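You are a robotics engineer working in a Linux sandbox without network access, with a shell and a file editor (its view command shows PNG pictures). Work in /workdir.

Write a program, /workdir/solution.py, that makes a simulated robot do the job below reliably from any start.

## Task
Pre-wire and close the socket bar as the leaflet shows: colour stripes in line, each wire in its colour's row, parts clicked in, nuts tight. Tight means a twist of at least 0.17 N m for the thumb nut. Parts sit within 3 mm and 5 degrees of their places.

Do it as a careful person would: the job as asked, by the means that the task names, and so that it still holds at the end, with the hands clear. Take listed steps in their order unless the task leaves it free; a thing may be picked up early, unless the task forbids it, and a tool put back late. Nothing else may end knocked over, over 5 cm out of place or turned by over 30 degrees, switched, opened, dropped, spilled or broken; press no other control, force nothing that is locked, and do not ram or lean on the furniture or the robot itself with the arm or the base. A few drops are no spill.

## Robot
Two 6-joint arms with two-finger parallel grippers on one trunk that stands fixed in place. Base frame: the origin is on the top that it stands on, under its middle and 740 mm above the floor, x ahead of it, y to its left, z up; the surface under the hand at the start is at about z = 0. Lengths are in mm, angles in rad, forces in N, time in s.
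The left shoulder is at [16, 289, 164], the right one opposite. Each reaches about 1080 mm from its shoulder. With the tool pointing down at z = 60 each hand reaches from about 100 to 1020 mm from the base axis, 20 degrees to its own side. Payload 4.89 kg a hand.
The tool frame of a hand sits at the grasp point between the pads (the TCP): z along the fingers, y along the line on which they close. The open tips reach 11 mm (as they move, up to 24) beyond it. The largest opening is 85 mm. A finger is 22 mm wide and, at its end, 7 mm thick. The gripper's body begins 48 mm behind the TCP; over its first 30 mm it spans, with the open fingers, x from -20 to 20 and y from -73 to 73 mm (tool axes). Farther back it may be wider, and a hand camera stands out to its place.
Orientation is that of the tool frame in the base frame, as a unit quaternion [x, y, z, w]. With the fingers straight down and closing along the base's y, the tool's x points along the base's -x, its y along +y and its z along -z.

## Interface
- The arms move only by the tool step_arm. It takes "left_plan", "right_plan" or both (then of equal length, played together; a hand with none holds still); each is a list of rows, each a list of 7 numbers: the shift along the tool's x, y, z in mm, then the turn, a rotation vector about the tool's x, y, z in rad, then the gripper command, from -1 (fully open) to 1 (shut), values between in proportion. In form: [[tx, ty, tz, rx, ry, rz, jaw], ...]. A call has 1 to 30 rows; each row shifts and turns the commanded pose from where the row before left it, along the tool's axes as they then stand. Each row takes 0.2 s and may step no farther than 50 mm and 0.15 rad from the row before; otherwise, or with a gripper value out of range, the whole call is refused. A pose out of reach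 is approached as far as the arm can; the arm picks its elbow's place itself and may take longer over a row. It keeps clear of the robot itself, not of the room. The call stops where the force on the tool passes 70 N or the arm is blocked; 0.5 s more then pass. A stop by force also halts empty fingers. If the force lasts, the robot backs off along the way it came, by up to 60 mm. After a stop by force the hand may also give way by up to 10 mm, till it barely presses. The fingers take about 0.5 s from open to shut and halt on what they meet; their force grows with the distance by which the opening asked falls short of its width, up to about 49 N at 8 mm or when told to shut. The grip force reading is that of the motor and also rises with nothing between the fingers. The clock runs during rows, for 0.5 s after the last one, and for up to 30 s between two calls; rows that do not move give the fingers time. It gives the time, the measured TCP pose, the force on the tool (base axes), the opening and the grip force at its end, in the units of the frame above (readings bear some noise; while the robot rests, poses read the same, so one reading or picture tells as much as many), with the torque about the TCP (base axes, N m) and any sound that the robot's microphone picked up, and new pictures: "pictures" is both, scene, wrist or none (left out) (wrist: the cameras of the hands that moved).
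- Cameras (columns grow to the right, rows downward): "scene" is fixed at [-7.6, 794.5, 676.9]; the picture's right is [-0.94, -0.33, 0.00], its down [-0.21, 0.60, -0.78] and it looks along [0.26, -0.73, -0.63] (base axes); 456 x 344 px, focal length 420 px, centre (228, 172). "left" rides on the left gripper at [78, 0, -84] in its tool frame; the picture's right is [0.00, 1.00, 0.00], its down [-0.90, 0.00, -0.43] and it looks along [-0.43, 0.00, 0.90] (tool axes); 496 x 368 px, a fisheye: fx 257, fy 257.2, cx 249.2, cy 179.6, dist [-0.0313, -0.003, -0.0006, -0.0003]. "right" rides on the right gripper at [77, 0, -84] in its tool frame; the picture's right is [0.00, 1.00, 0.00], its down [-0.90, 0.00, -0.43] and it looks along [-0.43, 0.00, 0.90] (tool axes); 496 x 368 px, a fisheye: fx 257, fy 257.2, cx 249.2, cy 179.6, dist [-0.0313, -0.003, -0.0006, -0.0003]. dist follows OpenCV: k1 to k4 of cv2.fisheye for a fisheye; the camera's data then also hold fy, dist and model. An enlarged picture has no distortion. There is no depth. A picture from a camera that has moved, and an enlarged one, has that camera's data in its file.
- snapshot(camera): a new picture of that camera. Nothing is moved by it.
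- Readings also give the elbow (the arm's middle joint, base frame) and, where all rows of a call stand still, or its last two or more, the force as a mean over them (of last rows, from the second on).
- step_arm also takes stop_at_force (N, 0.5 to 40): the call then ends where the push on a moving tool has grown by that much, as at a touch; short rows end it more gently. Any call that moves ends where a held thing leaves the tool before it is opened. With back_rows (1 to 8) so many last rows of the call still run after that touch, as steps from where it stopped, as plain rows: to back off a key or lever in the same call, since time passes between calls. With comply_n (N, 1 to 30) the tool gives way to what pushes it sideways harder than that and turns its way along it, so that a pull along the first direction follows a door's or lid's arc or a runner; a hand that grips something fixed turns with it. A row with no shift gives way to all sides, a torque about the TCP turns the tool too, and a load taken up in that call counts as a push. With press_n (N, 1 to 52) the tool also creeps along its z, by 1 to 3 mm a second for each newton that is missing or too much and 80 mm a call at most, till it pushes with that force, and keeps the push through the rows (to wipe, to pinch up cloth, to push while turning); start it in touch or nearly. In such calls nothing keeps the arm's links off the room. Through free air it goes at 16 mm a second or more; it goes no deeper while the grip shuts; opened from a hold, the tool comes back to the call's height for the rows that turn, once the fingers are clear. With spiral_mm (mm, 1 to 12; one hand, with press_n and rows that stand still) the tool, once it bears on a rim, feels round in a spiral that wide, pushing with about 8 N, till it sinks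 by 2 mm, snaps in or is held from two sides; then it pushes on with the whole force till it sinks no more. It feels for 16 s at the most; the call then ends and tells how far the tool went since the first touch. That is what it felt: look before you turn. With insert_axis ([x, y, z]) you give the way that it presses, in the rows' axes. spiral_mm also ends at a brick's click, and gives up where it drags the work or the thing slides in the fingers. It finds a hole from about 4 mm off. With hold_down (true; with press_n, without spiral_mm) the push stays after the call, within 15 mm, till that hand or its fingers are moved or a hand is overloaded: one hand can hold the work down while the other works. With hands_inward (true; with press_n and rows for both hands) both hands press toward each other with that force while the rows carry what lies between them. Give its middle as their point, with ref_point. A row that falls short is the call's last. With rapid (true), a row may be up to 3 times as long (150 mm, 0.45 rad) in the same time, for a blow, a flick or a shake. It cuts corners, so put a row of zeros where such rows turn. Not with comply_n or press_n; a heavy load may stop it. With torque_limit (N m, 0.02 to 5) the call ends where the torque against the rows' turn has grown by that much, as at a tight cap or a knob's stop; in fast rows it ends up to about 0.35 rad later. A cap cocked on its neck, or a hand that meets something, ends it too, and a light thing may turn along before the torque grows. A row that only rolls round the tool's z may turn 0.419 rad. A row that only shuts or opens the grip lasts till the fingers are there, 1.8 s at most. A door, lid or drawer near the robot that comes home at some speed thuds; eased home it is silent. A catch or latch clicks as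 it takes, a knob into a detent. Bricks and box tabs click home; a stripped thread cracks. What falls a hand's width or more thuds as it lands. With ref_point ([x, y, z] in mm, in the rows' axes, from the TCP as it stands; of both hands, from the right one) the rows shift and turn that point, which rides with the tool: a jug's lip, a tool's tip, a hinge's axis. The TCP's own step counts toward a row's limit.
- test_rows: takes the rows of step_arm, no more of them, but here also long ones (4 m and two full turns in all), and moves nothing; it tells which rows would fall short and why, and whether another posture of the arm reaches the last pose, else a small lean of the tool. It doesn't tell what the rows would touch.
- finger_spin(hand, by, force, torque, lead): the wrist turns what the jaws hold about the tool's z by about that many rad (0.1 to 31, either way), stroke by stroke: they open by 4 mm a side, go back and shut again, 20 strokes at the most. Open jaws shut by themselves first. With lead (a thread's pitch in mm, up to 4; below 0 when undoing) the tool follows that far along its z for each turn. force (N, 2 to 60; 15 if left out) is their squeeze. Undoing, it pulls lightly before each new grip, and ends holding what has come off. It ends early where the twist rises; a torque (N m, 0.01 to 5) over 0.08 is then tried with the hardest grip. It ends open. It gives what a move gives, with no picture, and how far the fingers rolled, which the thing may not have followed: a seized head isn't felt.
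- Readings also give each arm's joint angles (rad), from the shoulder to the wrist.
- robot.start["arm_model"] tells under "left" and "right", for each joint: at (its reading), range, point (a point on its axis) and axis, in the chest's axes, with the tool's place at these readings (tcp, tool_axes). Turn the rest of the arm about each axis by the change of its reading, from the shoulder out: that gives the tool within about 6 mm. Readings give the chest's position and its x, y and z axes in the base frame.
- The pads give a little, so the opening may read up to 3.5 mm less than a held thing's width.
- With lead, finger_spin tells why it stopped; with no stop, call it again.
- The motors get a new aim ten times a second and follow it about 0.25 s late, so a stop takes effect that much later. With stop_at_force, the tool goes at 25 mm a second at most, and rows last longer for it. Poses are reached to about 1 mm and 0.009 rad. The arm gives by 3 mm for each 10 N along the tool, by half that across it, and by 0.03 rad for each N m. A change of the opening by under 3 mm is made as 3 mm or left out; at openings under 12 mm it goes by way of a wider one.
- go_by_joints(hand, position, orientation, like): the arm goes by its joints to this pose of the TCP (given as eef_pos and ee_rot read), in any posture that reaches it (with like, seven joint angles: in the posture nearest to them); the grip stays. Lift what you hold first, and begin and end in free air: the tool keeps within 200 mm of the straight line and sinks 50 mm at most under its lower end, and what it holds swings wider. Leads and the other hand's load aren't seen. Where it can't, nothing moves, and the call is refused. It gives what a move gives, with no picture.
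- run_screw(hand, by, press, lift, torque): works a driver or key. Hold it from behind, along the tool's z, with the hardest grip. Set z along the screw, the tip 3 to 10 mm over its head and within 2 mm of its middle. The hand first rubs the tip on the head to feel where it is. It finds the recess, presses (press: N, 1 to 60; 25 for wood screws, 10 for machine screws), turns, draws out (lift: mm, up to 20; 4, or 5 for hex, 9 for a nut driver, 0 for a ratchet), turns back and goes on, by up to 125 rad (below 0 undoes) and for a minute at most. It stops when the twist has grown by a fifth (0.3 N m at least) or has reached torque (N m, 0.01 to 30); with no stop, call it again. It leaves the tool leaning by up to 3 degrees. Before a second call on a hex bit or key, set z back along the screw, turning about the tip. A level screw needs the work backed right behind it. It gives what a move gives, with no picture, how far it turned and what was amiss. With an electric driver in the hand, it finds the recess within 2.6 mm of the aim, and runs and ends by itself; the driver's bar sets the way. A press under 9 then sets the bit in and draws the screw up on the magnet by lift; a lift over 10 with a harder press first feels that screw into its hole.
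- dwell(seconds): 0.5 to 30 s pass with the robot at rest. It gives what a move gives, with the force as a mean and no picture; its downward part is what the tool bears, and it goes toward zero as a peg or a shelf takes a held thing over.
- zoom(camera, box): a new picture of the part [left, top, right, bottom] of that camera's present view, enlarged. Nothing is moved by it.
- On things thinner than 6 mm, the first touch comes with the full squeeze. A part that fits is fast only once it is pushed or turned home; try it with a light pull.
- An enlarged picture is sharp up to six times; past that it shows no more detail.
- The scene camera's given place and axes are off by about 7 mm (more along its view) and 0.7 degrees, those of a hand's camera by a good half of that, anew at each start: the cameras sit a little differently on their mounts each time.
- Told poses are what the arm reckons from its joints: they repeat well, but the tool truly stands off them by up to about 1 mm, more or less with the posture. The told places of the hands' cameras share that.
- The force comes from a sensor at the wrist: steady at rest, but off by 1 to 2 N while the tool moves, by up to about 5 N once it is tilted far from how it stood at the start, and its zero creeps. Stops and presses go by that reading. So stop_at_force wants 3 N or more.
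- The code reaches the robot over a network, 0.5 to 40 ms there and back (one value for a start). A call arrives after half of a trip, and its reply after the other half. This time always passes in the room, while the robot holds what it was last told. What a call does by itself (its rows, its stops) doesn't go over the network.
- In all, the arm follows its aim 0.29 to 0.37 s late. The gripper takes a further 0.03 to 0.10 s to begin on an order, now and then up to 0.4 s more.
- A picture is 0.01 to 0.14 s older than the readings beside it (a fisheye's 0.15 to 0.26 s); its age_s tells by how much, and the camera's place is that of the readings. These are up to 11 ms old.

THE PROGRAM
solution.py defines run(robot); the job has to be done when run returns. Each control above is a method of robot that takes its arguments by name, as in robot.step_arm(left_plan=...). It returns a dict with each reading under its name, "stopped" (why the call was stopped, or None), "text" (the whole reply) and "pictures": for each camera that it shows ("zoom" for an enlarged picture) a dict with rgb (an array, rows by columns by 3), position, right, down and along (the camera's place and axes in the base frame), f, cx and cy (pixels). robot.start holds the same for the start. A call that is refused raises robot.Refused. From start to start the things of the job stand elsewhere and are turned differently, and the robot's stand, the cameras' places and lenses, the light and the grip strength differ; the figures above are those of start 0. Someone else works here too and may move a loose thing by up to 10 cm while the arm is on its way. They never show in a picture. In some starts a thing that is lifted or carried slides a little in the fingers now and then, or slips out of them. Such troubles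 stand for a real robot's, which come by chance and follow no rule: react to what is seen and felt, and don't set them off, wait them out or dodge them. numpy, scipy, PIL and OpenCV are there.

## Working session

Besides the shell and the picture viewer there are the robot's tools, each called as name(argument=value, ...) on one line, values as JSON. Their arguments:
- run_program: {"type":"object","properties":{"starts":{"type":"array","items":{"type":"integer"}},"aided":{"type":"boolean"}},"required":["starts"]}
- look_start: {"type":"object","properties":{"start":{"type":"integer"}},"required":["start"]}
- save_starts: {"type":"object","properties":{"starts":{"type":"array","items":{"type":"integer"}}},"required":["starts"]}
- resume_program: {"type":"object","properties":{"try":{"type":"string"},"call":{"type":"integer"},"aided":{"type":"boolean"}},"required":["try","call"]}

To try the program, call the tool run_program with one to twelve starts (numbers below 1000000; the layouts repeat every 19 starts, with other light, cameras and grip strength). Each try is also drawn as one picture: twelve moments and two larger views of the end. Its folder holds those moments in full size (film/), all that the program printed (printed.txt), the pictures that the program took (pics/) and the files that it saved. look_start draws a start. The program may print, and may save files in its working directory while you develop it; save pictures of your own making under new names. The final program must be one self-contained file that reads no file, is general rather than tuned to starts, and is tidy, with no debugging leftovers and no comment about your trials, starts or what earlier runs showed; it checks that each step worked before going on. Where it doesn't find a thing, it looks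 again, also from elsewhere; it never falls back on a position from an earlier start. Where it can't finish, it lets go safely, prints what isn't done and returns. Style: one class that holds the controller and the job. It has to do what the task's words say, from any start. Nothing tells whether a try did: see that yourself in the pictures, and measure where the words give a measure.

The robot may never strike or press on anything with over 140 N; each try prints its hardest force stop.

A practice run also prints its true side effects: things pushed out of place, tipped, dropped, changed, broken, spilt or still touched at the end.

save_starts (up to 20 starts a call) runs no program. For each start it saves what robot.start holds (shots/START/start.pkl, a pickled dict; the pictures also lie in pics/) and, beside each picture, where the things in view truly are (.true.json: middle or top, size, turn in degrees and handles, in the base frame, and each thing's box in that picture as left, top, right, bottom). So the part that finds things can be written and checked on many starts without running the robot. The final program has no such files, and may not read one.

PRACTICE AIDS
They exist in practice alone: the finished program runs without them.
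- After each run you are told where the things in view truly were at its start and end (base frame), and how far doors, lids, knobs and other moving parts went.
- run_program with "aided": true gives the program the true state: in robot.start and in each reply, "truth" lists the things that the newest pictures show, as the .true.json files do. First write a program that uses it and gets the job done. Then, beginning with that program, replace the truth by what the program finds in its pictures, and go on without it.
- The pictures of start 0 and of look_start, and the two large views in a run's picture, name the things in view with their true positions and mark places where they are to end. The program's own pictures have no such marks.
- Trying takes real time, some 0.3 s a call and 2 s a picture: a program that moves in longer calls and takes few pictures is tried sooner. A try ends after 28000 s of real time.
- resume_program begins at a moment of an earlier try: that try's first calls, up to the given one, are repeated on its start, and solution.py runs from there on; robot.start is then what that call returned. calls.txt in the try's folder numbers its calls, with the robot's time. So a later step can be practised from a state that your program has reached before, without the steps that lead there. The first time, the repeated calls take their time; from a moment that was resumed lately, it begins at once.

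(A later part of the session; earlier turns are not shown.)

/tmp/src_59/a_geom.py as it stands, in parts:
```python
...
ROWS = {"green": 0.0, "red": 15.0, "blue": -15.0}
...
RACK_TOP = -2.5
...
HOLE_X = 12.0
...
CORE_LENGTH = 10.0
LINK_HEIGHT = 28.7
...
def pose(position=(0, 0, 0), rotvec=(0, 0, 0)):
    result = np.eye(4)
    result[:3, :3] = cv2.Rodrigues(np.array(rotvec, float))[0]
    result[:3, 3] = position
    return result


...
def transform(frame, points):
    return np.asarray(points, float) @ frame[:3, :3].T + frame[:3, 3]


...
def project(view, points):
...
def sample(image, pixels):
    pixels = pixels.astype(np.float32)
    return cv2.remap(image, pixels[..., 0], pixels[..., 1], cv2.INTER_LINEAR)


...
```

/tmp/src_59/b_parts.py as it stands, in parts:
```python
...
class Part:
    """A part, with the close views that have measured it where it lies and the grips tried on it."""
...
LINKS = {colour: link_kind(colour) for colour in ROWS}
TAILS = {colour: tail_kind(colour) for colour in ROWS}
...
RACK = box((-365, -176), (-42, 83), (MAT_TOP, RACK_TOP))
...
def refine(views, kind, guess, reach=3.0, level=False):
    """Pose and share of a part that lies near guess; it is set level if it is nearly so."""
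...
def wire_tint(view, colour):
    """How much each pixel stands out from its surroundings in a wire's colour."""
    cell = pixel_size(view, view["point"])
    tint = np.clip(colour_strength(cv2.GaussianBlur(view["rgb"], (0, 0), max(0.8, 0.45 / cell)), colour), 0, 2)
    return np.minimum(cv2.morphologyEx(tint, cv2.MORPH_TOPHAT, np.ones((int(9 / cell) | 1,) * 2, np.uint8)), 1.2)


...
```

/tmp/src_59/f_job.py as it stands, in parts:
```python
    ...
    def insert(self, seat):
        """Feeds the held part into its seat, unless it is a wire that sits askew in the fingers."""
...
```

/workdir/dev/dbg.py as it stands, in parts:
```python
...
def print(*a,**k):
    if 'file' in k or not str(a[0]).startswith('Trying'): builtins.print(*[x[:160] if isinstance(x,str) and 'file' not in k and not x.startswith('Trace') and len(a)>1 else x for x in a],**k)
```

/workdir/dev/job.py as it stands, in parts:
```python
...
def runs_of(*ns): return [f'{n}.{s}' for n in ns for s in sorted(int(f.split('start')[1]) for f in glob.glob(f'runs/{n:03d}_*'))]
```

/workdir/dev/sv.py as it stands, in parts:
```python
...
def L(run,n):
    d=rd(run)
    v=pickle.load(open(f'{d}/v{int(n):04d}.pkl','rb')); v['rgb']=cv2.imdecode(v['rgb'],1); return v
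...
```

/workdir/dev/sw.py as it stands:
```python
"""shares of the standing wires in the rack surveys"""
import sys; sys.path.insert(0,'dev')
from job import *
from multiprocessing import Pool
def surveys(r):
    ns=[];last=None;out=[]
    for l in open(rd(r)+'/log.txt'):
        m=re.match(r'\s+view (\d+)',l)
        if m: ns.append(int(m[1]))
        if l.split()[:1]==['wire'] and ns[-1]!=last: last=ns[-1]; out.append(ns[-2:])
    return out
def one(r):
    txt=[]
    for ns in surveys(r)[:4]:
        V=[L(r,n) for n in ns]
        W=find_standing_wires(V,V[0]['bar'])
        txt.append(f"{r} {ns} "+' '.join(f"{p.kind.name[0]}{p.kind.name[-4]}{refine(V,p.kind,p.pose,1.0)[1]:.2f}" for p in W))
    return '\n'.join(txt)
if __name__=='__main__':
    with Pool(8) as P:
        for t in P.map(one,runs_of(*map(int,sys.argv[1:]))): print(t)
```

View /workdir/dev/a.png

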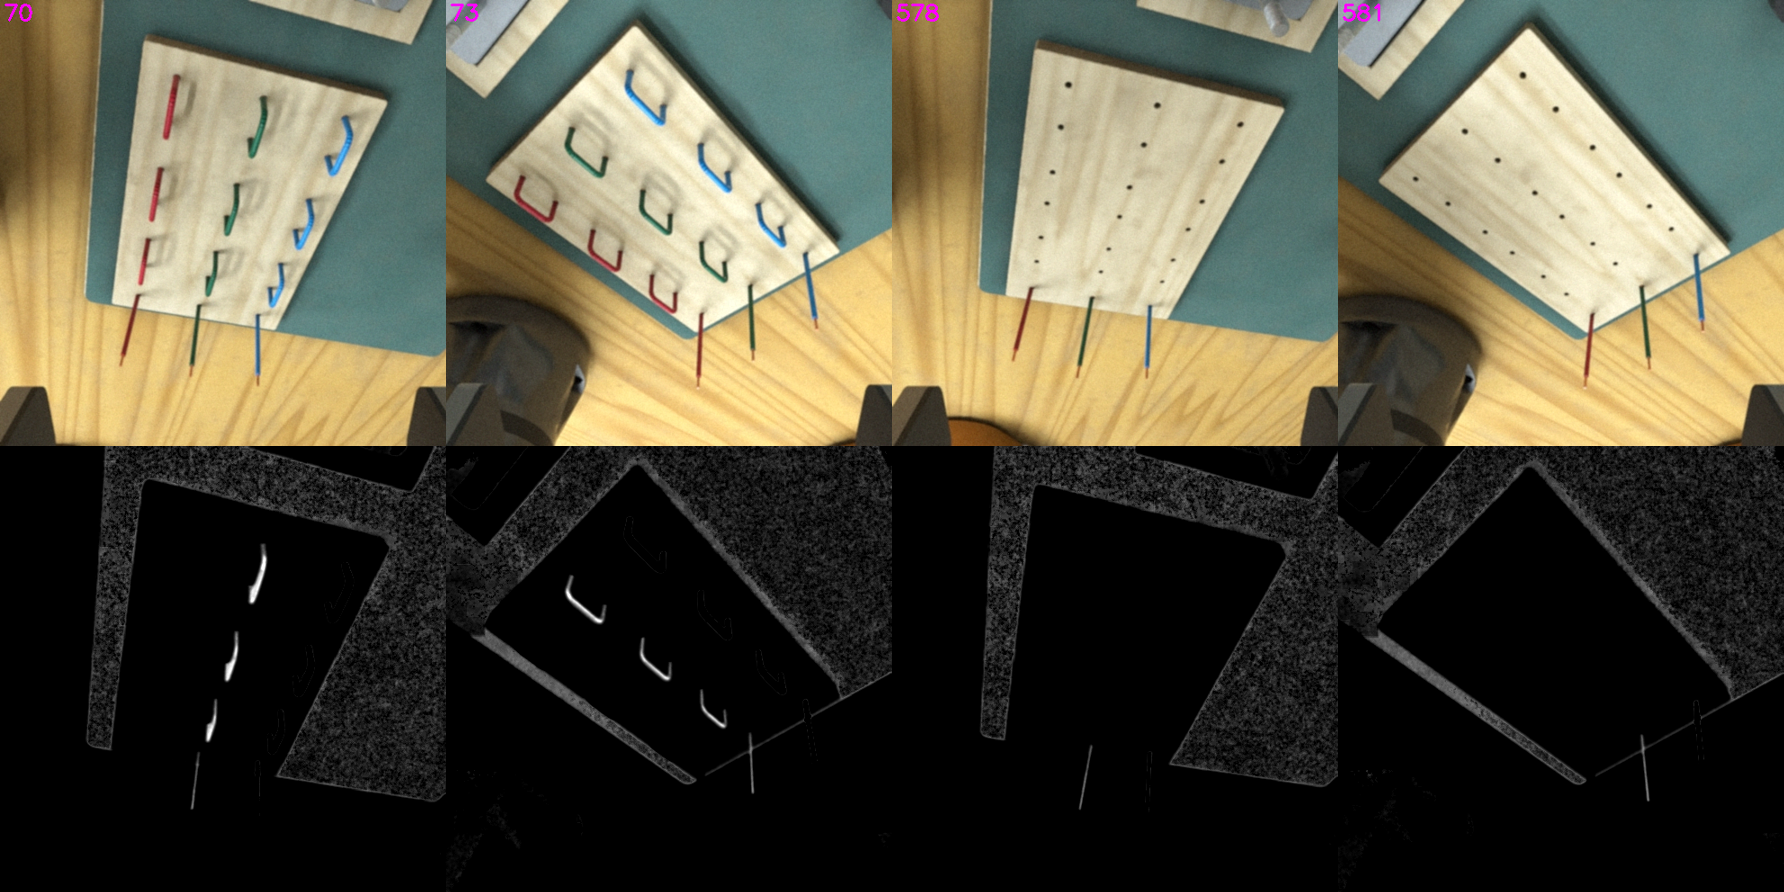

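```bash
cd /workdir && pkill -f syn.py; grep -c NONE /tmp/s3.txt; wc -l /tmp/s3.txt; cat > dev/sw2.py <<'EOF'
"""scores of true and false wires in the rack surveys"""
import sys; sys.path.insert(0,'dev')
from job import *
from sw import surveys
from multiprocessing import Pool
def cands(views, bar):
    xs, ys = (np.arange(*span) for span in RACK.T[:2])
    feet = np.stack(np.meshgrid(xs, ys, [RACK_TOP - CORE_LENGTH]), -1)[:, :, 0]
    link = [(x, 0, LINK_HEIGHT) for x in (-7, -2, 2, 7)] + [(x, 0, z) for x in (-HOLE_X, HOLE_X) for z in (14, 21)]
    tail = [(0, 0, z) for z in range(13, 65, 7)]
    leans = list(product(np.linspace(-0.07, 0.07, 5), np.linspace(-0.07, 0.07, 5), [0]))
    found = []; out=[]
    for colour in ROWS:
        tints = [wire_tint(view, colour) for view in views]
        for kind, spine, turns, count in ((LINKS[colour], link, leans[2::5], 3), (TAILS[colour], tail, leans, 1)):
            scores = np.array([np.min([
                np.mean([sample(tint, project(view, transform(bar, feet + point)))
                         for point in transform(pose(rotvec=lean), spine)], 0)
                for view, tint in zip(views, tints)], 0) for lean in turns])
            for i in range(count+1):
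                for part in found:
                    scores[:, norm(transform(bar, feet) - part.pose[:3, 3], axis=2) < 28] = 0
                lean, row, column = np.unravel_index(scores.argmax(), scores.shape)
                guess = bar @ pose(feet[row, column], turns[lean])
                T,s=refine(views, kind, guess, 2.0)
                ok=scores.max() > 0.42 and i<count
                out.append((kind.name,ok,float(scores.max()),s,feet[row,column][:2]))
                if ok: found.append(Part(kind, T))
                else: break
    return out
def one(r):
    res=[]
    for ns in surveys(r)[:3]:
        V=[L(r,n) for n in ns]
        res+=[(r,ns[0],*c) for c in cands(V,V[0]['bar'])]
    return res
if __name__=='__main__':
    with Pool(2) as P: R=sum(P.map(one,runs_of(*map(int,sys.argv[1:]))),[])
    for k in sorted({x[2] for x in R}):
        T=sorted([x for x in R if x[2]==k and x[3]],key=lambda x:x[4]); F=sorted([x for x in R if x[2]==k and not x[3]],key=lambda x:-x[4])
        print(k,len(T),'median %.2f'%T[len(T)//2][4],'TRUE',*['%s:%.2f/%.2f'%(x[0],x[4],x[5]) for x in T[:5]])
        print('     FALSE',*['%s:%.2f/%.2f%s'%(x[0],x[4],x[5],x[6]) for x in F[:6]])
EOF
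time python3 dev/sw2.py 50 55 58 59 60 62
```

```text
0
93 /tmp/s3.txt
blue link 177 median 1.20 TRUE 55.222:1.07/0.75 50.210:1.08/0.75 59.267:1.10/0.76 62.286:1.10/0.66 62.286:1.11/0.75
     FALSE 55.229:0.43/0.36[-338.  -25.] 55.226:0.39/0.51[-340.  -26.] 60.276:0.38/0.56[-340.  -26.] 62.294:0.38/0.41[-341.  -26.] 59.271:0.38/0.46[-342.  -26.] 60.278:0.37/0.45[-340.  -25.]
blue tail 60 median 1.18 TRUE 62.286:0.85/0.54 62.286:1.03/0.65 59.265:1.06/0.82 62.292:1.09/0.64 59.264:1.11/0.83
     FALSE 50.209:0.11/0.11[-230.  -42.] 59.262:0.11/0.07[-227.  -37.] 50.219:0.11/0.12[-283.  -41.] 59.266:0.11/0.14[-177.  -42.] 55.229:0.10/0.17[-280.  -41.] 59.271:0.09/0.21[-284.  -37.]
green link 177 median 0.91 TRUE 62.286:0.66/0.72 62.286:0.69/0.70 62.286:0.72/0.73 55.222:0.75/0.74 62.292:0.75/0.75
     FALSE 59.271:0.27/0.40[-341.   20.] 55.229:0.27/0.41[-343.   24.] 60.276:0.27/0.37[-340.   21.] 50.214:0.26/0.37[-340.   20.] 60.283:0.25/0.38[-340.   21.] 55.226:0.25/0.38[-340.   21.]
green tail 58 median 0.86 TRUE 50.210:0.48/0.99 62.292:0.53/0.71 59.267:0.55/0.97 60.281:0.62/0.62 55.222:0.65/0.67
     FALSE 62.286:0.35/0.90[-352.   19.] 62.286:0.31/0.99[-355.   20.] 50.210:0.13/0.15[-194.   82.] 50.218:0.12/0.41[-347.  -25.] 60.277:0.11/0.26[-315.  -23.] 55.232:0.11/0.41[-341.  -31.]
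red link 177 median 1.19 TRUE 59.270:1.05/0.73 62.286:1.06/0.78 50.210:1.06/0.83 55.222:1.06/0.73 60.272:1.08/0.81
     FALSE 59.271:0.37/0.32[-338.   66.] 50.214:0.37/0.34[-341.   66.] 50.212:0.37/0.42[-341.   66.] 59.269:0.36/0.44[-341.   66.] 50.211:0.35/0.40[-338.   66.] 55.221:0.35/0.45[-341.   66.]
red tail 60 median 1.18 TRUE 62.286:0.77/0.68 62.286:0.88/0.60 50.210:0.98/0.66 60.281:1.02/0.57 59.267:1.03/0.53
     FALSE 59.267:0.00/0.22[-282.   47.] 50.210:0.00/0.13[-286.   44.] 62.284:0.00/0.27[-356.  -35.] 50.208:0.00/0.32[-365.  -42.] 50.209:0.00/0.30[-365.  -42.] 50.211:0.00/0.30[-365.  -42.]
real	0m42.212s
user	1m18.929s
sys	0m1.309s
```

```bash
cd /workdir && sed -e 's/np.mean(\[sample/np.median([sample/; s/scores.max() > 0.42/scores.max() > 0.25/' dev/sw2.py > dev/sw3.py && time python3 dev/sw3.py 50 55 58 59 60 62
```

```text
blue link 177 median 1.20 TRUE 59.265:1.17/0.87 50.210:1.18/0.71 50.210:1.18/0.74 55.232:1.18/0.96 50.210:1.18/0.67
     FALSE 50.210:0.22/0.31[-337.  -25.] 55.229:0.21/0.35[-340.  -25.] 59.267:0.21/0.28[-337.  -24.] 62.294:0.07/0.40[-338.  -26.] 60.276:0.06/0.44[-338.  -26.] 62.286:0.05/0.33[-341.  -24.]
blue tail 60 median 1.20 TRUE 62.286:0.87/0.54 62.286:1.05/0.65 50.210:1.17/0.67 59.267:1.17/0.66 59.265:1.19/0.82
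     FALSE 50.219:0.12/0.17[-282.  -36.] 50.209:0.11/0.18[-228.  -35.] 59.262:0.10/0.17[-228.  -36.] 59.266:0.10/0.17[-282.  -36.] 60.283:0.08/0.17[-280.  -40.] 59.267:0.07/0.17[-228.  -35.]
green link 177 median 0.95 TRUE 62.286:0.66/0.73 55.222:0.71/0.73 62.286:0.73/0.70 62.292:0.74/0.75 60.274:0.75/0.61
     FALSE 62.286:0.23/0.37[-211.   82.] 62.286:0.22/0.22[-217.   82.] 50.210:0.17/0.34[-194.   82.] 60.276:0.13/0.31[-342.   23.] 60.277:0.12/0.31[-343.   25.] 50.213:0.12/0.31[-343.   24.]
green tail 60 median 0.89 TRUE 62.286:0.30/0.97 62.286:0.34/0.90 50.210:0.48/0.99 59.267:0.55/0.97 62.292:0.57/0.69
     FALSE 50.218:0.10/0.41[-347.  -25.] 60.272:0.10/0.97[-351.  -27.] 60.277:0.09/0.30[-190.  -27.] 55.235:0.09/0.52[-351.  -28.] 59.265:0.09/0.57[-351.  -29.] 59.260:0.08/0.48[-345.  -25.]
red link 177 median 1.20 TRUE 62.286:1.09/0.77 59.270:1.13/0.74 55.222:1.13/0.73 60.274:1.14/0.72 60.272:1.16/0.82
     FALSE 59.271:0.13/0.32[-339.   67.] 50.212:0.12/0.26[-339.   66.] 62.293:0.11/0.31[-338.   66.] 59.267:0.10/0.52[-337.   67.] 62.284:0.10/0.30[-338.   67.] 55.235:0.09/0.29[-338.   66.]
red tail 60 median 1.20 TRUE 62.286:0.77/0.68 62.286:0.86/0.60 50.210:1.02/0.67 60.281:1.07/0.57 59.267:1.09/0.53
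     FALSE 50.208:0.00/0.32[-365.  -42.] 50.209:0.00/0.30[-365.  -42.] 50.210:0.00/0.19[-365.  -42.] 50.211:0.00/0.30[-365.  -42.] 50.212:0.00/0.31[-365.  -42.] 50.213:0.00/0.31[-365.  -42.]
real	0m47.681s
user	1m30.499s
sys	0m1.209s
```

```bash
cd /workdir && cat src/c_ctrl.py src/e_plan.py
```

```text
# ---------------------------------------------------------------- the controller

class Failed(Exception):
    """The job can't be finished."""


class Retry(Exception):
    """A step went wrong in a way that a fresh look may mend."""


class SocketBarJob:
    """One hand works at a time. Loose parts are kept in the base frame, fitted ones in the bar's
    frame, as are the slots that wires have left in the rack, and the held one in the tool's; lost is
    the point at which a part went missing, latched the number of clicks heard less that of pops."""

    def __init__(self, robot):
        self.robot = robot
        self.state = robot.start
        self.aim = {hand: self.tool(hand) for hand in HANDS}
        self.opening = {hand: self.state[f"{hand}_opening"] for hand in HANDS}
        self.lens = {hand: dict(robot.start["pictures"][hand]) for hand in HANDS}
        self.picture_size = {h: np.array(self.lens[h].pop("rgb").shape[1::-1]) for h in HANDS}
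        self.told_mount = {h: inv(self.tool(h)) @ camera_pose(self.lens[h]) for h in HANDS}
        self.mount = dict(self.told_mount)
        self.base = {h: np.array(robot.start["arm_model"][h]["point"][0][:2]) for h in HANDS}
        self.hand = self.bar = self.held = self.grip = self.lost = None
        self.loose, self.fitted, self.slots = [], [], []
        self.clicked, self.latched = False, 0

    # ------------------------------------------------------------ motion

    def tool(self, hand=None):
        hand = hand or self.hand
        turn = Rotation.from_quat(self.state[f"{hand}_ee_rot"]).as_rotvec()
        return pose(self.state[f"{hand}_eef_pos"], turn)

    def width(self):
        return self.state[f"{self.hand}_opening"]

    def force(self):
        return np.array(self.state[f"{self.hand}_ft_force"])

    def take_in(self, reply):
        """Keeps the readings of a reply and counts its sounds."""
        self.state, heard = reply, reply["text"].partition("heard")[2].partition("\n")[0]
        clicks = heard.count("snap") + heard.count("click")
        self.clicked |= clicks > 0
        self.latched += clicks - heard.count("pop")

    def rows(self, path, step, turn):
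        """Rows that lead the commanded pose straight through the poses of path."""
        jaw = float(np.clip(1 - self.opening[self.hand] / 42.5, -1, 1))
        poses = interpolate(self.aim[self.hand], path, step, turn)
        steps = [inv(here) @ there for here, there in zip(poses, poses[1:])]
        return [[*each[:3, 3].tolist(), *rotvec_of(each).tolist(), jaw] for each in steps]

    def move(self, *path, opening=None, step=45.0, turn=0.14, rest=0, **options):
        """Runs through path and returns why the arm was stopped, or None."""
        hand = self.hand
        if opening is not None:
            self.opening[hand] = opening
        path = path or (self.aim[hand],)
        rows = self.rows([*path] + [path[-1]] * rest, step, turn)
        for first in range(0, len(rows), 30):
            self.take_in(self.robot.step_arm(**{f"{hand}_plan": rows[first:first + 30]}, **options))
            stopped = self.state["stopped"] or ("out of reach" if "out of reach" in self.state["text"] else None)
            if stopped:
                break
        pressed = "press_n" in options
        if not (stopped or pressed) and distance(self.tool(), path[-1]) > 8 + norm(self.force()) / 2:
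            stopped = "out of reach"
        self.aim[hand] = self.tool() if stopped == "out of reach" else self.reckon_aim(path[-1], pressed, rest)
        if self.held:
            self.check_hold(stopped)
        return stopped

    def check_hold(self, stopped):
        name = self.held.kind.name
        if "left the tool" in str(stopped) or self.width() < 1.2:
            self.lost, self.held = transform(self.tool(), self.held.middle), None
            raise Retry(f"the {name} slipped out of the fingers")
        if abs(self.width() - self.grip.width) > 4:
            self.grip = replace(self.grip, width=self.width())
            raise Retry(f"the {name} has turned in the fingers")

    def reckon_aim(self, goal, pressed, rested):
        """The commanded pose after a move. After a rest in free air it is drawn toward the measured
        one, so that the next move makes up for the arm's error at the tip of the tool or its load."""
        tool = self.tool()
        if "now the measured one" in self.state["text"]:
            return tool
        if pressed or self.state["stopped"]:
            aim = pose(rotvec=-TURN_GIVE * np.array(self.state[f"{self.hand}_moment"])) @ tool if pressed else goal
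            return shift(*(tool - aim)[:3, 3]) @ shift(z=-self.force()[2] / STIFFNESS) @ aim
        tip = shift(*(self.held.pose[:3, 3] if self.held else (0, 0, 20)))
        error, share = inv(goal @ tip) @ tool @ tip, 0.7 * bool(rested)
        return goal @ tip @ pose(share * error[:3, 3], share * rotvec_of(error)) @ inv(tip)

    def bearing(self, hand, position):
        """Direction in which the arm points with its tool at a position."""
        x, y = position[:2] - self.base[hand]
        return np.arctan2(y, x) - SIDE[hand] * np.arcsin(min(1, WRIST_OFFSET / np.hypot(x, y)))

    def twist(self, hand, tool):
        return abs(wrap(heading_of(tool) - self.bearing(hand, tool[:3, 3])))

    def forearm_end(self, hand, tool):
        wrist = transform(tool, (0, 0, -260))
        arm = upright(wrist, self.bearing(hand, wrist))
        outward, upward = 100 * unit((tool[:3, 2] @ arm[:3, :3])[::2])
        return transform(arm, (upward, -SIDE[hand] * WRIST_OFFSET, -outward))

    def spare_reach(self, hand, tool):
        """By how much, roughly, a tool pose lies within the arm's range, with the arm clear of the rest
        of the robot, the work and the leaflet."""
        wrist, heel = transform(tool, [(0, 0, -260), (0, 0, -140)]) - (*self.base[hand], 0)
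        rim = transform(tool, [(0, 0, -140), (100, 0, -100), (-50, 0, -100), (0, 73, -60), (0, -73, -60),
                               (0, 50, 0), (0, -50, 0), *product((11, -11), (28, -28), [20])])
        apart, forearm = norm(rim[:, :2] - self.base[OTHER[hand]], axis=1), self.forearm_end(hand, tool)
        spare = min(arm_length(wrist[2]) - norm(wrist[:2]), norm(heel[:2]) - 235, norm(wrist[:2]) - 225,
                    815 + 0.4 * wrist[0] - SIDE[hand] * wrist[1], 150 * (2.95 - self.twist(hand, tool)),
                    apart.min() - 100, apart[0] - 45 - 0.4 * heel[2], forearm[2] - 140)
        if self.bar is None:
            return spare
        return min(spare, least_gap(LEAFLET[1][None], transform(inv(self.bar @ LEAFLET[0]), [forearm])) - 70)

    def solids(self, but=None):
        if self.bar is None:
            return [(shift(z=PLATE_TOP), TABLE)]
        mounted = FIXTURES + [(part.pose, part.kind.extent) for part in self.fitted]
        return ([(self.bar @ frame, each) for frame, each in mounted] +
                [(part.pose, part.kind.extent) for part in self.loose if part is not but])

    def lids(self):
        """The fitted parts that hide the wires, as solids."""
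        return [(self.bar @ part.pose, part.kind.extent[None] - box(2, 2, 2))
                for part in self.fitted if part.kind in (COVER, BUSH)]

    def clearance(self, obstacles, tool):
        """The least gap that the gripper and its load would have at a tool pose."""
        gap = obstacles.gap(tool, gripper_boxes(max(self.opening[self.hand], self.width())))
        if self.held:
            gap = min(gap, obstacles.gap(tool @ self.held.pose, self.held.kind.extent[None]))
        return gap

    def kept_in_range(self, tool):
        """A tool pose, moved level as far as it takes to keep off both bases and within the arm's length."""
        for hand, back, least in ((OTHER[self.hand], 0, 215), (self.hand, 140, 245), (self.hand, 260, 235)):
            *out, z = transform(tool, (0, 0, -back)) - (*self.base[hand], 0)
            most = arm_length(z) - 15 if back == 260 else np.inf
            tool = shift(*(unit(np.array(out)) * np.clip(norm(out), least, most) - out)) @ tool
        return tool

    def route(self, start, goal, height):
        """Poses from start to goal by way of a height, round the arms' bases and within the wrist's turn."""
        ends = []
        for end in (start, goal):
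            x, y, z = self.kept_in_range(shift(z=max(0, height - end[2, 3])) @ end)[:3, 3]
            bearing, yaw = self.bearing(self.hand, np.array([x, y])), heading_of(end)
            lean = rotvec_of(inv(pointing_down((0, 0, 0), yaw)) @ end)
            ends.append(np.r_[x, y, z, bearing + wrap(yaw - bearing), lean])
        return [self.kept_in_range(pointing_down(values[:3], values[3]) @ pose(rotvec=values[4:]))
                for values in np.linspace(*ends, 7)] + [goal]

    def within_reach(self, *tools, hover=0.0):
        """Whether the arm can go to these poses, to each from so far above it."""
        path, here = [], self.aim[self.hand]
        for tool in tools:
            above = shift(z=hover) @ tool
            path += self.route(here, above, 140)[::2] + [above, shift(z=hover / 2) @ tool, tool]
            here = above
        plan = {f"{self.hand}_plan": self.rows(path, 400, 1.5)[:30]}
        return "fall short" not in self.robot.test_rows(**plan)["text"]

    def travel(self, goal, opening=None, exactly=True):
        """Goes to goal by the lowest route that is well clear of everything."""
        obstacles, start, lowest = Obstacles(self.solids()), self.aim[self.hand], 140
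        if opening is not None:
            self.opening[self.hand] = opening
        if self.held:
            load = transform(self.held.pose, corners([self.held.kind.extent]))
            lowest = CARRY_HEIGHT + max(24, load[:, 2].max())
        routes = []
        for height in np.arange(lowest, 330, 15):
            path = self.route(start, goal, height)
            gaps = [self.clearance(obstacles, tool) for tool in interpolate(start, path, 15, 0.2)
                    if min(distance(tool, start), distance(tool, goal)) > 20]
            routes.append((min([12, *gaps]) - 0.01 * height, path))
            if min([12, *gaps]) == 12:
                break
        path = max(routes, key=lambda route: route[0])[1]
        stopped = self.move(*path, step=30 if self.held else 45, rest=2)
        if stopped and (exactly or self.state["stopped"]):
            raise Retry("the arm was stopped on its way")

    def swing(self, bearing):
        """Folds the arm and turns it about its base."""
        hand = self.hand
        here = self.bearing(hand, self.aim[hand][:3, 3])
        folded = pointing_down((220, WRIST_OFFSET * SIDE[hand], 350))
        path = [upright((*self.base[hand], 0), b) @ folded for b in np.linspace(here, bearing, 6)]
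        self.move(*self.route(self.aim[hand], path[0], 200), *path[1:], opening=85)

    def take_over(self, hand):
        """Tucks the other arm away behind the bench and brings this one out."""
        if self.hand != hand:
            self.hand = OTHER[hand]
            self.swing(1.5 * SIDE[self.hand])
            self.hand = hand
            self.swing(-0.1 * SIDE[hand])

    def hand_for(self, point):
        """The hand that can best go round a point."""
        return min(HANDS, key=lambda hand: abs(norm(point[:2] - self.base[hand]) - 520) + 120 * (hand != self.hand))

    # ------------------------------------------------------------ pictures

    def zoom(self, point, radius):
        """An enlarged view of a ball around a point."""
        hand = self.hand
        lens = {**self.lens[hand], "pose": self.tool() @ self.mount[hand]}
        size = self.picture_size[hand]
        half = np.clip(radius / pixel_size(lens, point), 20, 170)
        middle = np.clip(project(lens, point), half, size - half)
        frame = [int(round(v)) for v in (*(middle - half), *(middle + half))]
        picture = self.robot.zoom(camera=hand, box=frame)["pictures"]["zoom"]
        tool = camera_pose(picture) @ inv(self.told_mount[hand])
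        fingers = gripper_boxes(self.width())[:9] + box(0.5, 0.5, 0.5)
        return {**picture, "hand": hand, "point": point, "tool": tool, "pose": tool @ self.mount[hand],
                "solids": [(tool, fingers), *self.lids()]}

    def face(self, point, span, yaw=None, pitch=0.1, above=0.2):
        """Sets the camera on a point span away, as nearly with that yaw and pitch as the arm can.

        The point then lies so far above the picture's middle, clear of the fingers.
        """
        yaw = self.bearing(self.hand, point) if yaw is None else yaw
        obstacles = Obstacles(self.solids())

        def viewpoint(turn, tip):
            tool = pointing_down((0, 0, 0), yaw + turn, pitch + tip)
            return shift(*(point - transform(tool @ self.mount[self.hand], (0, -above * span, span)))) @ tool

        def cost(option):
            tool = viewpoint(*option)
            hidden = any(hidden_by(*lid, (tool @ self.mount[self.hand])[:3, 3], [point]) for lid in self.lids())
            return (abs(option[0]) + 2 * abs(option[1]) + max(0, 10 - self.spare_reach(self.hand, tool)) +
                    max(0, 15 - self.clearance(obstacles, tool)) + 1.5 * hidden)

        options = sorted(product(np.arange(-12, 13) * 0.25, np.arange(-6, 5) * 0.1), key=cost)
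        tools = [viewpoint(*option) for option in options[:24:2]]
        self.travel(next(filter(self.within_reach, tools), tools[0]), exactly=False)


    # ------------------------------------------------------------ planning

    def free_spot(self, part):
        """The point of the mat, in the bar's frame, with the most room for a part; a wire stays near the rack."""
        solids = [(inv(frame) @ self.bar, each[None]) for frame, each in self.solids(part)[2:]]
        xs = range(-320, -170 if part.kind.is_wire else 340, 20)

        def merit(point):
            room = min(least_gap(each, transform(frame, [point])) for frame, each in solids)
            return room - 0.05 * abs(transform(self.bar, point)[1])

        return max(product(xs, range(-140, 40, 20), [MAT_TOP]), key=merit)

    def grip_costs(self, kind, place, obstacles, seated=False, roll=0.0):
        """How awkward each pair of hand and grip is that can hold a part at a pose. A wire need only
        be held half way into the rack."""
        costs, rise = {}, 6 if Part(kind, place).racked else 1.5
        for grip in kind.grips:
            tool = place @ grip.rolled(roll)
            lean = np.pi - tilt_of(tool)
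            if lean > 1.1 or (seated and not grip.firm):
                continue
            room = gripper_boxes(grip.width + FINGER_ROOM, grip.width)
            gap = obstacles.gap(shift(z=rise * grip.shallow) @ tool, room)
            for hand in HANDS if gap > 0.3 else ():
                spare = min(self.spare_reach(hand, shift(z=z) @ tool) for z in (0, PICK_HOVER))
                if spare > -15:
                    costs[hand, grip] = (grip.cost / 2 + (20 if seated else 4) * lean + 0.5 * max(0, 4 - gap) +
                                         0.1 * max(0, 8 - gap) + 0.1 * max(0, 15 - spare) + 3 * (spare < 0) +
                                         0.1 * self.twist(hand, tool) + 0.7 * (hand != self.hand))
        return costs

    def moves(self, part, seat):
        """The ways to move a part on, cheapest first: cost, hand, grip, its roll, goal in the bar's frame,
        and whether that is the seat. Where no grip suits both ends well, the part goes by way of the mat
        or the rack."""
        kind, obstacles = part.kind, Obstacles(self.solids(part))
        here = [(key, roll, cost + 10 * abs(roll) + 3 * part.tried.count(key[1]))
                for roll in (ROLLS if kind in MODULES else (0,))
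                for key, cost in self.grip_costs(kind, part.pose, obstacles, roll=roll).items()]

        def ranked(goals):
            options = []
            for key, roll, cost in here:
                ends = [(cost + costs[key], *key, roll, goal, last) for goal, last, costs in goals
                        if key in costs and not (roll and last)]
                options += sorted(ends, key=lambda option: option[0])[:2]
            return sorted(options, key=lambda option: option[0])

        goals = seats = [(goal, True, self.grip_costs(kind, self.bar @ goal, obstacles, True))
                         for goal in kind.equal_poses(seat)]
        yield from (option for option in ranked(seats)[:12] if option[0] < 10)
        spot = self.free_spot(part)
        places = [kind.resting(spot, yaw, rest) for rest in kind.rests for yaw in ALONG + ACROSS]
        for slot in [slot for slot in self.slots if slot.kind.turns == kind.turns and kind.is_wire][-3:]:
            places += kind.equal_poses(slot.pose)
        stages = [(place, self.grip_costs(kind, self.bar @ place, obstacles)) for place in places]
        for _ in range(3):
            onward = [min((costs[key] + cost for _, _, after in goals for key, cost in after.items() if key in costs),
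                          default=np.inf) for _, costs in stages]
            goals = seats + [(place, False, {key: cost + rest + 3 for key, cost in costs.items()})
                             for (place, costs), rest in zip(stages, onward) if rest < np.inf]
        yield from sorted(ranked(goals)[:200], key=lambda option: option[0] + 3 * (option[1] != self.hand))

    def plan(self, part, seat):
        """Grip, roll, goal and finality of the best move that an arm can make, with that arm brought out."""
        reached = {}
        for cost, hand, grip, roll, goal, last in self.moves(part, seat):
            tool = part.pose @ grip.rolled(roll)
            if (hand, grip, roll) not in reached:
                self.take_over(hand)
                self.opening[hand] = grip.width + FINGER_ROOM
                reached[hand, grip, roll] = self.within_reach(tool, hover=PICK_HOVER)
            if reached[hand, grip, roll]:
                self.take_over(hand)
                if self.within_reach(tool, self.bar @ goal @ grip.tool, hover=PICK_HOVER):
                    self.say('plan', part.kind.name, hand, 'last', last, 'cost', cost, 'w', grip.width, 'lean', np.pi - tilt_of(tool), np.pi - tilt_of(goal @ grip.tool), 'roll', roll, grip.tool[:3, 3], goal)
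                    return grip, roll, goal, last
        return None
```

```bash
cd /workdir && cat src/f_job.py
```

```text
    # ------------------------------------------------------------ handling

    def pick(self, part, grip, roll):
        kind = part.kind
        self.travel(shift(z=PICK_HOVER) @ part.pose @ grip.rolled(roll), opening=grip.width + FINGER_ROOM)
        self.locate(part)
        part.views, part.tried = (), (*part.tried, grip)
        tool = part.pose @ grip.rolled(roll)
        self.move(shift(z=30) @ tool, rest=1)
        if self.move(shift(z=3 * grip.shallow) @ tool, step=5, rest=1, stop_at_force=10):
            raise Retry(f"a finger met something beside the {kind.name}")
        if grip.shallow:
            self.move(shift(z=-4.5) @ tool, step=0.6, stop_at_force=4)
            self.say('floor', (self.tool() - tool)[:3, 3])
        slip = inv(self.tool()) @ tool
        self.move(opening=0)
        if not -2.5 < self.width() - grip.width < 2.5 + 15 * abs(roll):
            raise Retry(f"the {kind.name} is not between the fingers")
        self.loose.remove(part)
        in_hand = pose(slip[:3, 3] * (1, 0, 1), rotvec_of(slip) * (0, 1, 0)) @ inv(grip.tool)
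        self.held, self.grip = Part(kind, in_hand), grip

    def lift(self, part):
        """Lifts a part that has been gripped; a wire is first drawn out of its holes."""
        if part.racked:
            foot = transform(part.pose, (0, 0, CORE_LENGTH / 2)) - (0, 0, CORE_LENGTH / 2)
            self.slots.append(Part(part.kind, inv(self.bar) @ upright(foot, yaw_of(part.pose))))
        start = self.aim[self.hand]
        free = shift(*(15 * part.pose[:3, 2] if part.racked else (0, 0, 15))) @ start
        self.move(*interpolate(start, [free], 8, 0.1)[1:], shift(z=PICK_HOVER - 15) @ free, step=21)

    def release(self, room=8):
        """Lets go and draws back; returns the part as it was left."""
        part = Part(self.held.kind, self.tool() @ self.held.pose)
        self.held = None
        self.move(opening=np.clip(self.grip.width + room, 13, 85))
        self.move(shift(z=PICK_HOVER) @ self.aim[self.hand], step=20, rest=1)
        return part

    def feel_for_hole(self, force):
        self.move(rest=1, press_n=force, spiral_mm=3, insert_axis=(-self.aim[self.hand][2, :3]).tolist())

    def set_down(self, place):
        """Puts the held part on the mat or into the rack."""
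        part = Part(self.held.kind, self.bar @ place)
        self.travel(shift(z=35) @ part.pose @ inv(self.held.pose))
        self.sight_held()
        goal = part.pose @ inv(self.held.pose)
        self.move(shift(z=30) @ goal, shift(z=14) @ goal, step=10, rest=1, stop_at_force=10)
        self.move(shift(z=-10) @ goal, step=1, stop_at_force=4)
        self.say('setdown', (self.tool() - goal)[2, 3])
        if part.racked and (self.tool() - goal)[2, 3] > 7:
            self.feel_for_hole(5)
            if (self.tool() - goal)[2, 3] > 7:
                raise Retry(f"the {part.kind.name} does not go into the rack")
        self.move(self.tool())
        left = self.release()
        self.loose.append(part if part.racked else left)

    def lay_aside(self):
        """Lowers whatever is held, however it sits in the fingers, onto the mat."""
        spot = transform(self.bar @ shift(z=15), self.free_spot(self.held))
        tools = [upright(spot, turn) @ pose(rotvec=rotvec_of(self.tool())) for turn in ALONG + ACROSS]
        tools.sort(key=lambda tool: -min(30, self.spare_reach(self.hand, tool)))
        tool = next((tool for tool in tools if self.within_reach(tool, hover=85)), tools[0])
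        self.travel(shift(z=85) @ tool, exactly=False)
        self.move(shift(z=(tool - self.tool())[2, 3]) @ self.tool(), step=3, stop_at_force=4)
        self.move(self.tool())
        self.lost = self.release(room=50).middle

    def line_up(self, seat):
        """Sights the bar past the held part, brings that over its seat and sights it too."""
        kind, views = self.held.kind, []
        above = shift(z=kind.hover) @ self.bar @ seat @ inv(self.held.pose)
        aside = 40 + 0.75 * self.grip.width if kind is BUSH else 50
        asides = [(0, 0)] if kind.is_wire and not self.grip.shallow else [(-40, aside), (-40, -aside)]
        asides = [(0, 80), (0, -80)] if kind is COVER else asides
        axes, obstacles = upright((0, 0, 0), heading_of(above)), Obstacles(self.solids())
        stations = [shift(*transform(axes, (x, y, 0))) @ above for x, y in asides]
        for tool in sorted(stations, key=lambda tool: distance(tool, self.tool())):
            while len(stations) > 1 and tool[2, 3] < 250 and self.clearance(obstacles, tool) < 14:
                tool = shift(z=10) @ tool
            self.travel(tool, exactly=False)
            views.append(self.seat_view(kind, seat))
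        self.sight_bar(kind, seat, views)
        if distance(self.tool(), above) > 5:
            self.travel(shift(z=kind.hover) @ self.bar @ seat @ inv(self.held.pose))
        self.sight_held()

    def push(self, goal, force):
        """Pushes down past goal with about a force. The arm gives outward as well."""
        bearing = self.bearing(self.hand, goal[:3, 3])
        give = np.array([OUTWARD_GIVE * np.cos(bearing), OUTWARD_GIVE * np.sin(bearing), 1 / STIFFNESS])
        self.move(shift(*-force * give) @ goal, step=2)

    def push_held(self, seat):
        """Pushes the held part on if it has entered its seat; tells whether it may be let go, which a wire
        may only once it has clicked."""
        kind, aim, goal = self.held.kind, self.aim[self.hand], self.bar @ seat @ inv(self.held.pose)
        *aside, height = (self.tool() - goal)[:3, 3]
        if not (self.clicked or -8 < height < kind.home and norm(aside) < 5):
            return False
        for force in kind.pushes:
            if not self.clicked:
                self.push(shift(z=(goal - aim)[2, 3]) @ aim, force)
        self.move(self.tool())
        return self.clicked or not kind.is_wire

    def straighten(self, seat):
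        """Rights the held wire, which leans in its seat, bit by bit till it clicks."""
        goal = upright((self.bar @ seat)[:3, 3], yaw_of(self.tool() @ self.held.pose)) @ inv(self.held.pose)
        for tool in interpolate(self.aim[self.hand], [goal], 1.2, 0.02)[1:]:
            if not self.clicked:
                self.move(tool)
        self.push_held(seat)

    def insert(self, seat):
        """Feeds the held part into its seat, unless it is a wire that sits askew in the fingers."""
        kind = self.held.kind
        for _ in range(4):
            self.line_up(seat)
            goal = self.bar @ seat @ inv(self.held.pose)
            if kind.is_wire and self.slots and angle_between(self.held.pose, inv(self.grip.tool)) > 0.12:
                return False
            self.move(shift(z=kind.hover) @ goal, shift(z=kind.entry) @ goal, step=12, rest=1)
            for height in (*range(kind.entry - 14, 14, -14), -1):
                self.say('entry', (self.tool() @ self.held.pose - goal @ self.held.pose)[:2, 3], np.degrees(rotvec_of(self.tool() @ inv(goal))))
                if self.move(shift(z=height) @ goal, step=1.5 + kind.entry / 30, rest=height > 0, stop_at_force=11):
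                    break
            self.say('lowered', (self.tool() - goal)[2, 3], 'off', (self.tool() @ self.held.pose - goal @ self.held.pose)[:2, 3])
            if not (self.clicked or kind.is_wire) and (self.tool() - goal)[2, 3] > kind.home:
                self.sight_held()
            if self.push_held(seat):
                return True
            self.feel_for_hole(20 if kind.is_wire or kind in MODULES else 9)
            self.say('spiral', (self.tool() - goal)[:3, 3], self.clicked, self.state[f"{self.hand}_moment"])
            if self.push_held(seat):
                return True
            self.move(shift(z=kind.hover) @ goal, step=15, rest=1)
        raise Retry(f"the {kind.name} does not go in")

    def press_home(self, kind, seat):
        """Presses a part that stands in its seat home with the finger tips.

        The tips curl inward under load, so they take the bush at two corners, well away from the tails.
        """
        opening, yaws = 0, ACROSS if kind.is_wire else ALONG
        if kind is BUSH:
            opening, yaws = 40, [yaw + skew for yaw in ALONG for skew in (0.58, -0.58)]
        top = transform(self.bar @ seat, (0, 0, kind.extent[1, 2] + tip_reach(opening)))
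        tools = [pointing_down(top, yaw_of(self.bar) + yaw) for yaw in yaws]
        tool = min(tools, key=lambda tool: self.twist(self.hand, tool))
        self.travel(shift(z=45) @ tool, opening=opening)
        self.move(shift(z=12) @ tool, step=8, rest=1)
        goal, latched = shift(z=-12) @ self.aim[self.hand], self.latched
        for force in (20, 30) if kind.is_wire else (25, 38, 50, 62):
            if self.latched <= latched:
                self.push(goal, force)
        self.say('pressed', (self.tool() - tool)[2, 3], self.latched - latched)
        self.move(self.tool())
        self.move(opening=opening + 13)
        self.move(shift(z=PICK_HOVER) @ tool, step=15, rest=1)

    def tighten(self, seat, height):
        """Spins down the nut whose top stands so high over its seat; tells whether it got tight."""
        nut = shift(z=height) @ self.bar @ seat
        tool = pointing_down(transform(nut, (0, 0, tip_reach(25) - 8.5)), self.bearing(self.hand, nut[:3, 3]))
        self.travel(shift(z=30) @ tool, opening=36)
        self.move(tool, step=8, rest=1)
        for _ in range(6):
            self.take_in(self.robot.finger_spin(hand=self.hand, by=31, force=15, torque=NUT_TORQUE, lead=1.0))
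            self.aim[self.hand] = self.tool()
            tight = "torque" in str(self.state["stopped"])
            if tight or self.width() < 10:
                break
        self.move(shift(z=PICK_HOVER) @ self.tool(), step=15, rest=1)
        return tight

    def sits_home(self, kind, seat):
        """Whether a look shows a part right in its seat."""
        place = self.bar @ seat
        found, share = fit([self.close_up(kind, place)], kind.shape, place, (3, 3, 1.5, 0, 0, 0.01), (2.5, 1.2, 0.6))
        self.say('check', inv(place) @ found, share)
        return share > 0.45 and distance(found, place) < 4.5

    def fasten(self, part, seat):
        """Clicks or screws home a part that has been left in its seat, and checks that it is. A wire that
        hasn't clicked is left to be mended."""
        kind = part.kind
        if kind is NUT:
            done = self.tighten(seat, (part.pose - self.bar @ seat)[2, 3]) and self.sits_home(kind, seat)
        elif kind is COVER:
            done = self.sits_home(kind, seat)
        else:
            if kind is BUSH or not (self.clicked or kind in TAILS.values()):
                self.press_home(kind, seat)
            done = self.clicked or kind.is_wire or self.unlatched() < 0
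        if not done:
            self.loose.append(part)
            raise Retry(f"the {kind.name} is not home")

    # ------------------------------------------------------------ the job

    def stands_in(self, part, seat):
        """Whether a loose part only wants fastening."""
        kind, off = part.kind, inv(self.bar @ seat) @ part.pose
        turn = wrap(yaw_of(off) * kind.turns) / kind.turns * (kind.turns < 8)
        return norm(off[:2, 3]) < 2.5 and off[2, 3] < kind.home and tilt_of(off) < 0.2 and abs(turn) < 0.08

    def advance(self, kind, seat):
        """Takes a part of a kind one move nearer to its seat; tells whether it is fitted."""
        part = self.choose(kind)
        move = self.plan(part, seat)
        if not part.views or part.views[0]["hand"] != self.hand:
            self.inspect(part, move and heading_of(part.pose @ move[0].tool))
            move = self.plan(part, seat)
        self.clicked, entered = False, self.stands_in(part, seat)
        if entered and not (kind.is_wire and move):
            self.loose.remove(part)
            self.fasten(replace(part, views=()), seat)
            return True
        if move is None:
            self.loose.remove(part)
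            self.loose.insert(0, replace(part, views=()))
            raise Retry(f"the {kind.name} can't be gripped where it lies")
        grip, roll, goal, last = move
        if part.views[0]["hand"] != self.hand:
            return False
        self.pick(part, grip, roll)
        if entered:
            self.straighten(seat)
        else:
            self.lift(part)
            if not (last and self.insert(goal)):
                self.set_down(self.slots[-1].pose if last else goal)
                return False
        part = self.release()
        self.say('released', (part.pose - self.bar @ seat)[2, 3], 'clicked', self.clicked)
        self.fasten(part, seat)
        return True

    def back_off(self):
        """Frees the hand and lifts it."""
        if not self.held:
            self.move(opening=min(85, max(self.width(), self.opening[self.hand] - FINGER_ROOM) + FINGER_ROOM))
        self.move(shift(z=np.clip(130 - self.tool()[2, 3], 0, 60)) @ self.tool(), step=20)
        if self.held:
            self.lay_aside()

    def install(self, kind, seat):
        troubled = False
        for _ in range(14):
            try:
                if troubled:
                    self.back_off()
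                troubled = False
                if self.advance(kind, seat):
                    self.fitted.append(Part(kind, seat))
                    return
            except Retry as reason:
                print(f"Trying again: {reason}.")
                self.say('RETRY', reason)
                troubled = True
        raise Failed(f"the {kind.name} could not be fitted")

    def unlatched(self):
        """How many of the fitted parts have yet to click."""
        return sum(part.kind not in (COVER, NUT) for part in self.fitted) - self.latched

    def mend(self, seat):
        """Fits the wires around a seat anew, those first that lean most, till all have clicked."""
        wires = {part: upright(part.pose[:3, 3], 0) for part in self.fitted if part.kind.is_wire and
                 (part.kind in TAILS.values() if self.lids() else distance(part.pose, seat) < 60)}
        views = wires and list(self.views_around(transform(self.bar, np.mean([part.middle for part in wires], 0)), 75))
        for part, place in wires.items():
            part.pose = inv(self.bar) @ find_lean(views, part.kind, self.bar @ place)
            self.say('wirecheck', part.kind.name, part.pose, self.unlatched())
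        for part in sorted(wires, key=lambda part: -tilt_of(part.pose) * part.kind.extent[1, 2]):
            if self.unlatched() > 0:
                self.fitted.remove(part)
                self.loose.append(Part(part.kind, self.bar @ part.pose, views))
                self.install(part.kind, wires[part])

    def prepare(self):
        self.hand = "left"
        self.swing(0.1)
        self.hand = None
        self.take_over("left")
        self.find_bar()
        self.calibrate()
        self.take_over("right")
        self.calibrate()
        self.survey()

    def open_steps(self):
        return [(kind, seat) for kind, seat in STEPS if all(distance(part.pose, seat) > 1 for part in self.fitted)]

    def assemble(self):
        for kind, seat in self.open_steps():
            self.save()
            self.say('=====', len(self.fitted), kind.name)
            unlatched = max(0, self.unlatched())
            self.install(kind, seat)
            for _ in range(3):
                if self.unlatched() > unlatched:
                    self.mend(seat)
        if self.unlatched() > 0:
            raise Failed("a wire has come loose and does not click in again")

    def run(self):
        troubles = (Failed, Retry, self.robot.Refused)
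        try:
            if self.bar is None:
                self.prepare()
            self.assemble()
            print("The socket bar is assembled.")
        except troubles as reason:
            print(f"Stopped: {reason}. Not fitted:", ", ".join(kind.name for kind, _ in self.open_steps()))
            self.say('STOPPED', reason)
            with suppress(*troubles):
                self.back_off()
        with suppress(*troubles):
            self.swing(-0.1 * SIDE[self.hand])
```

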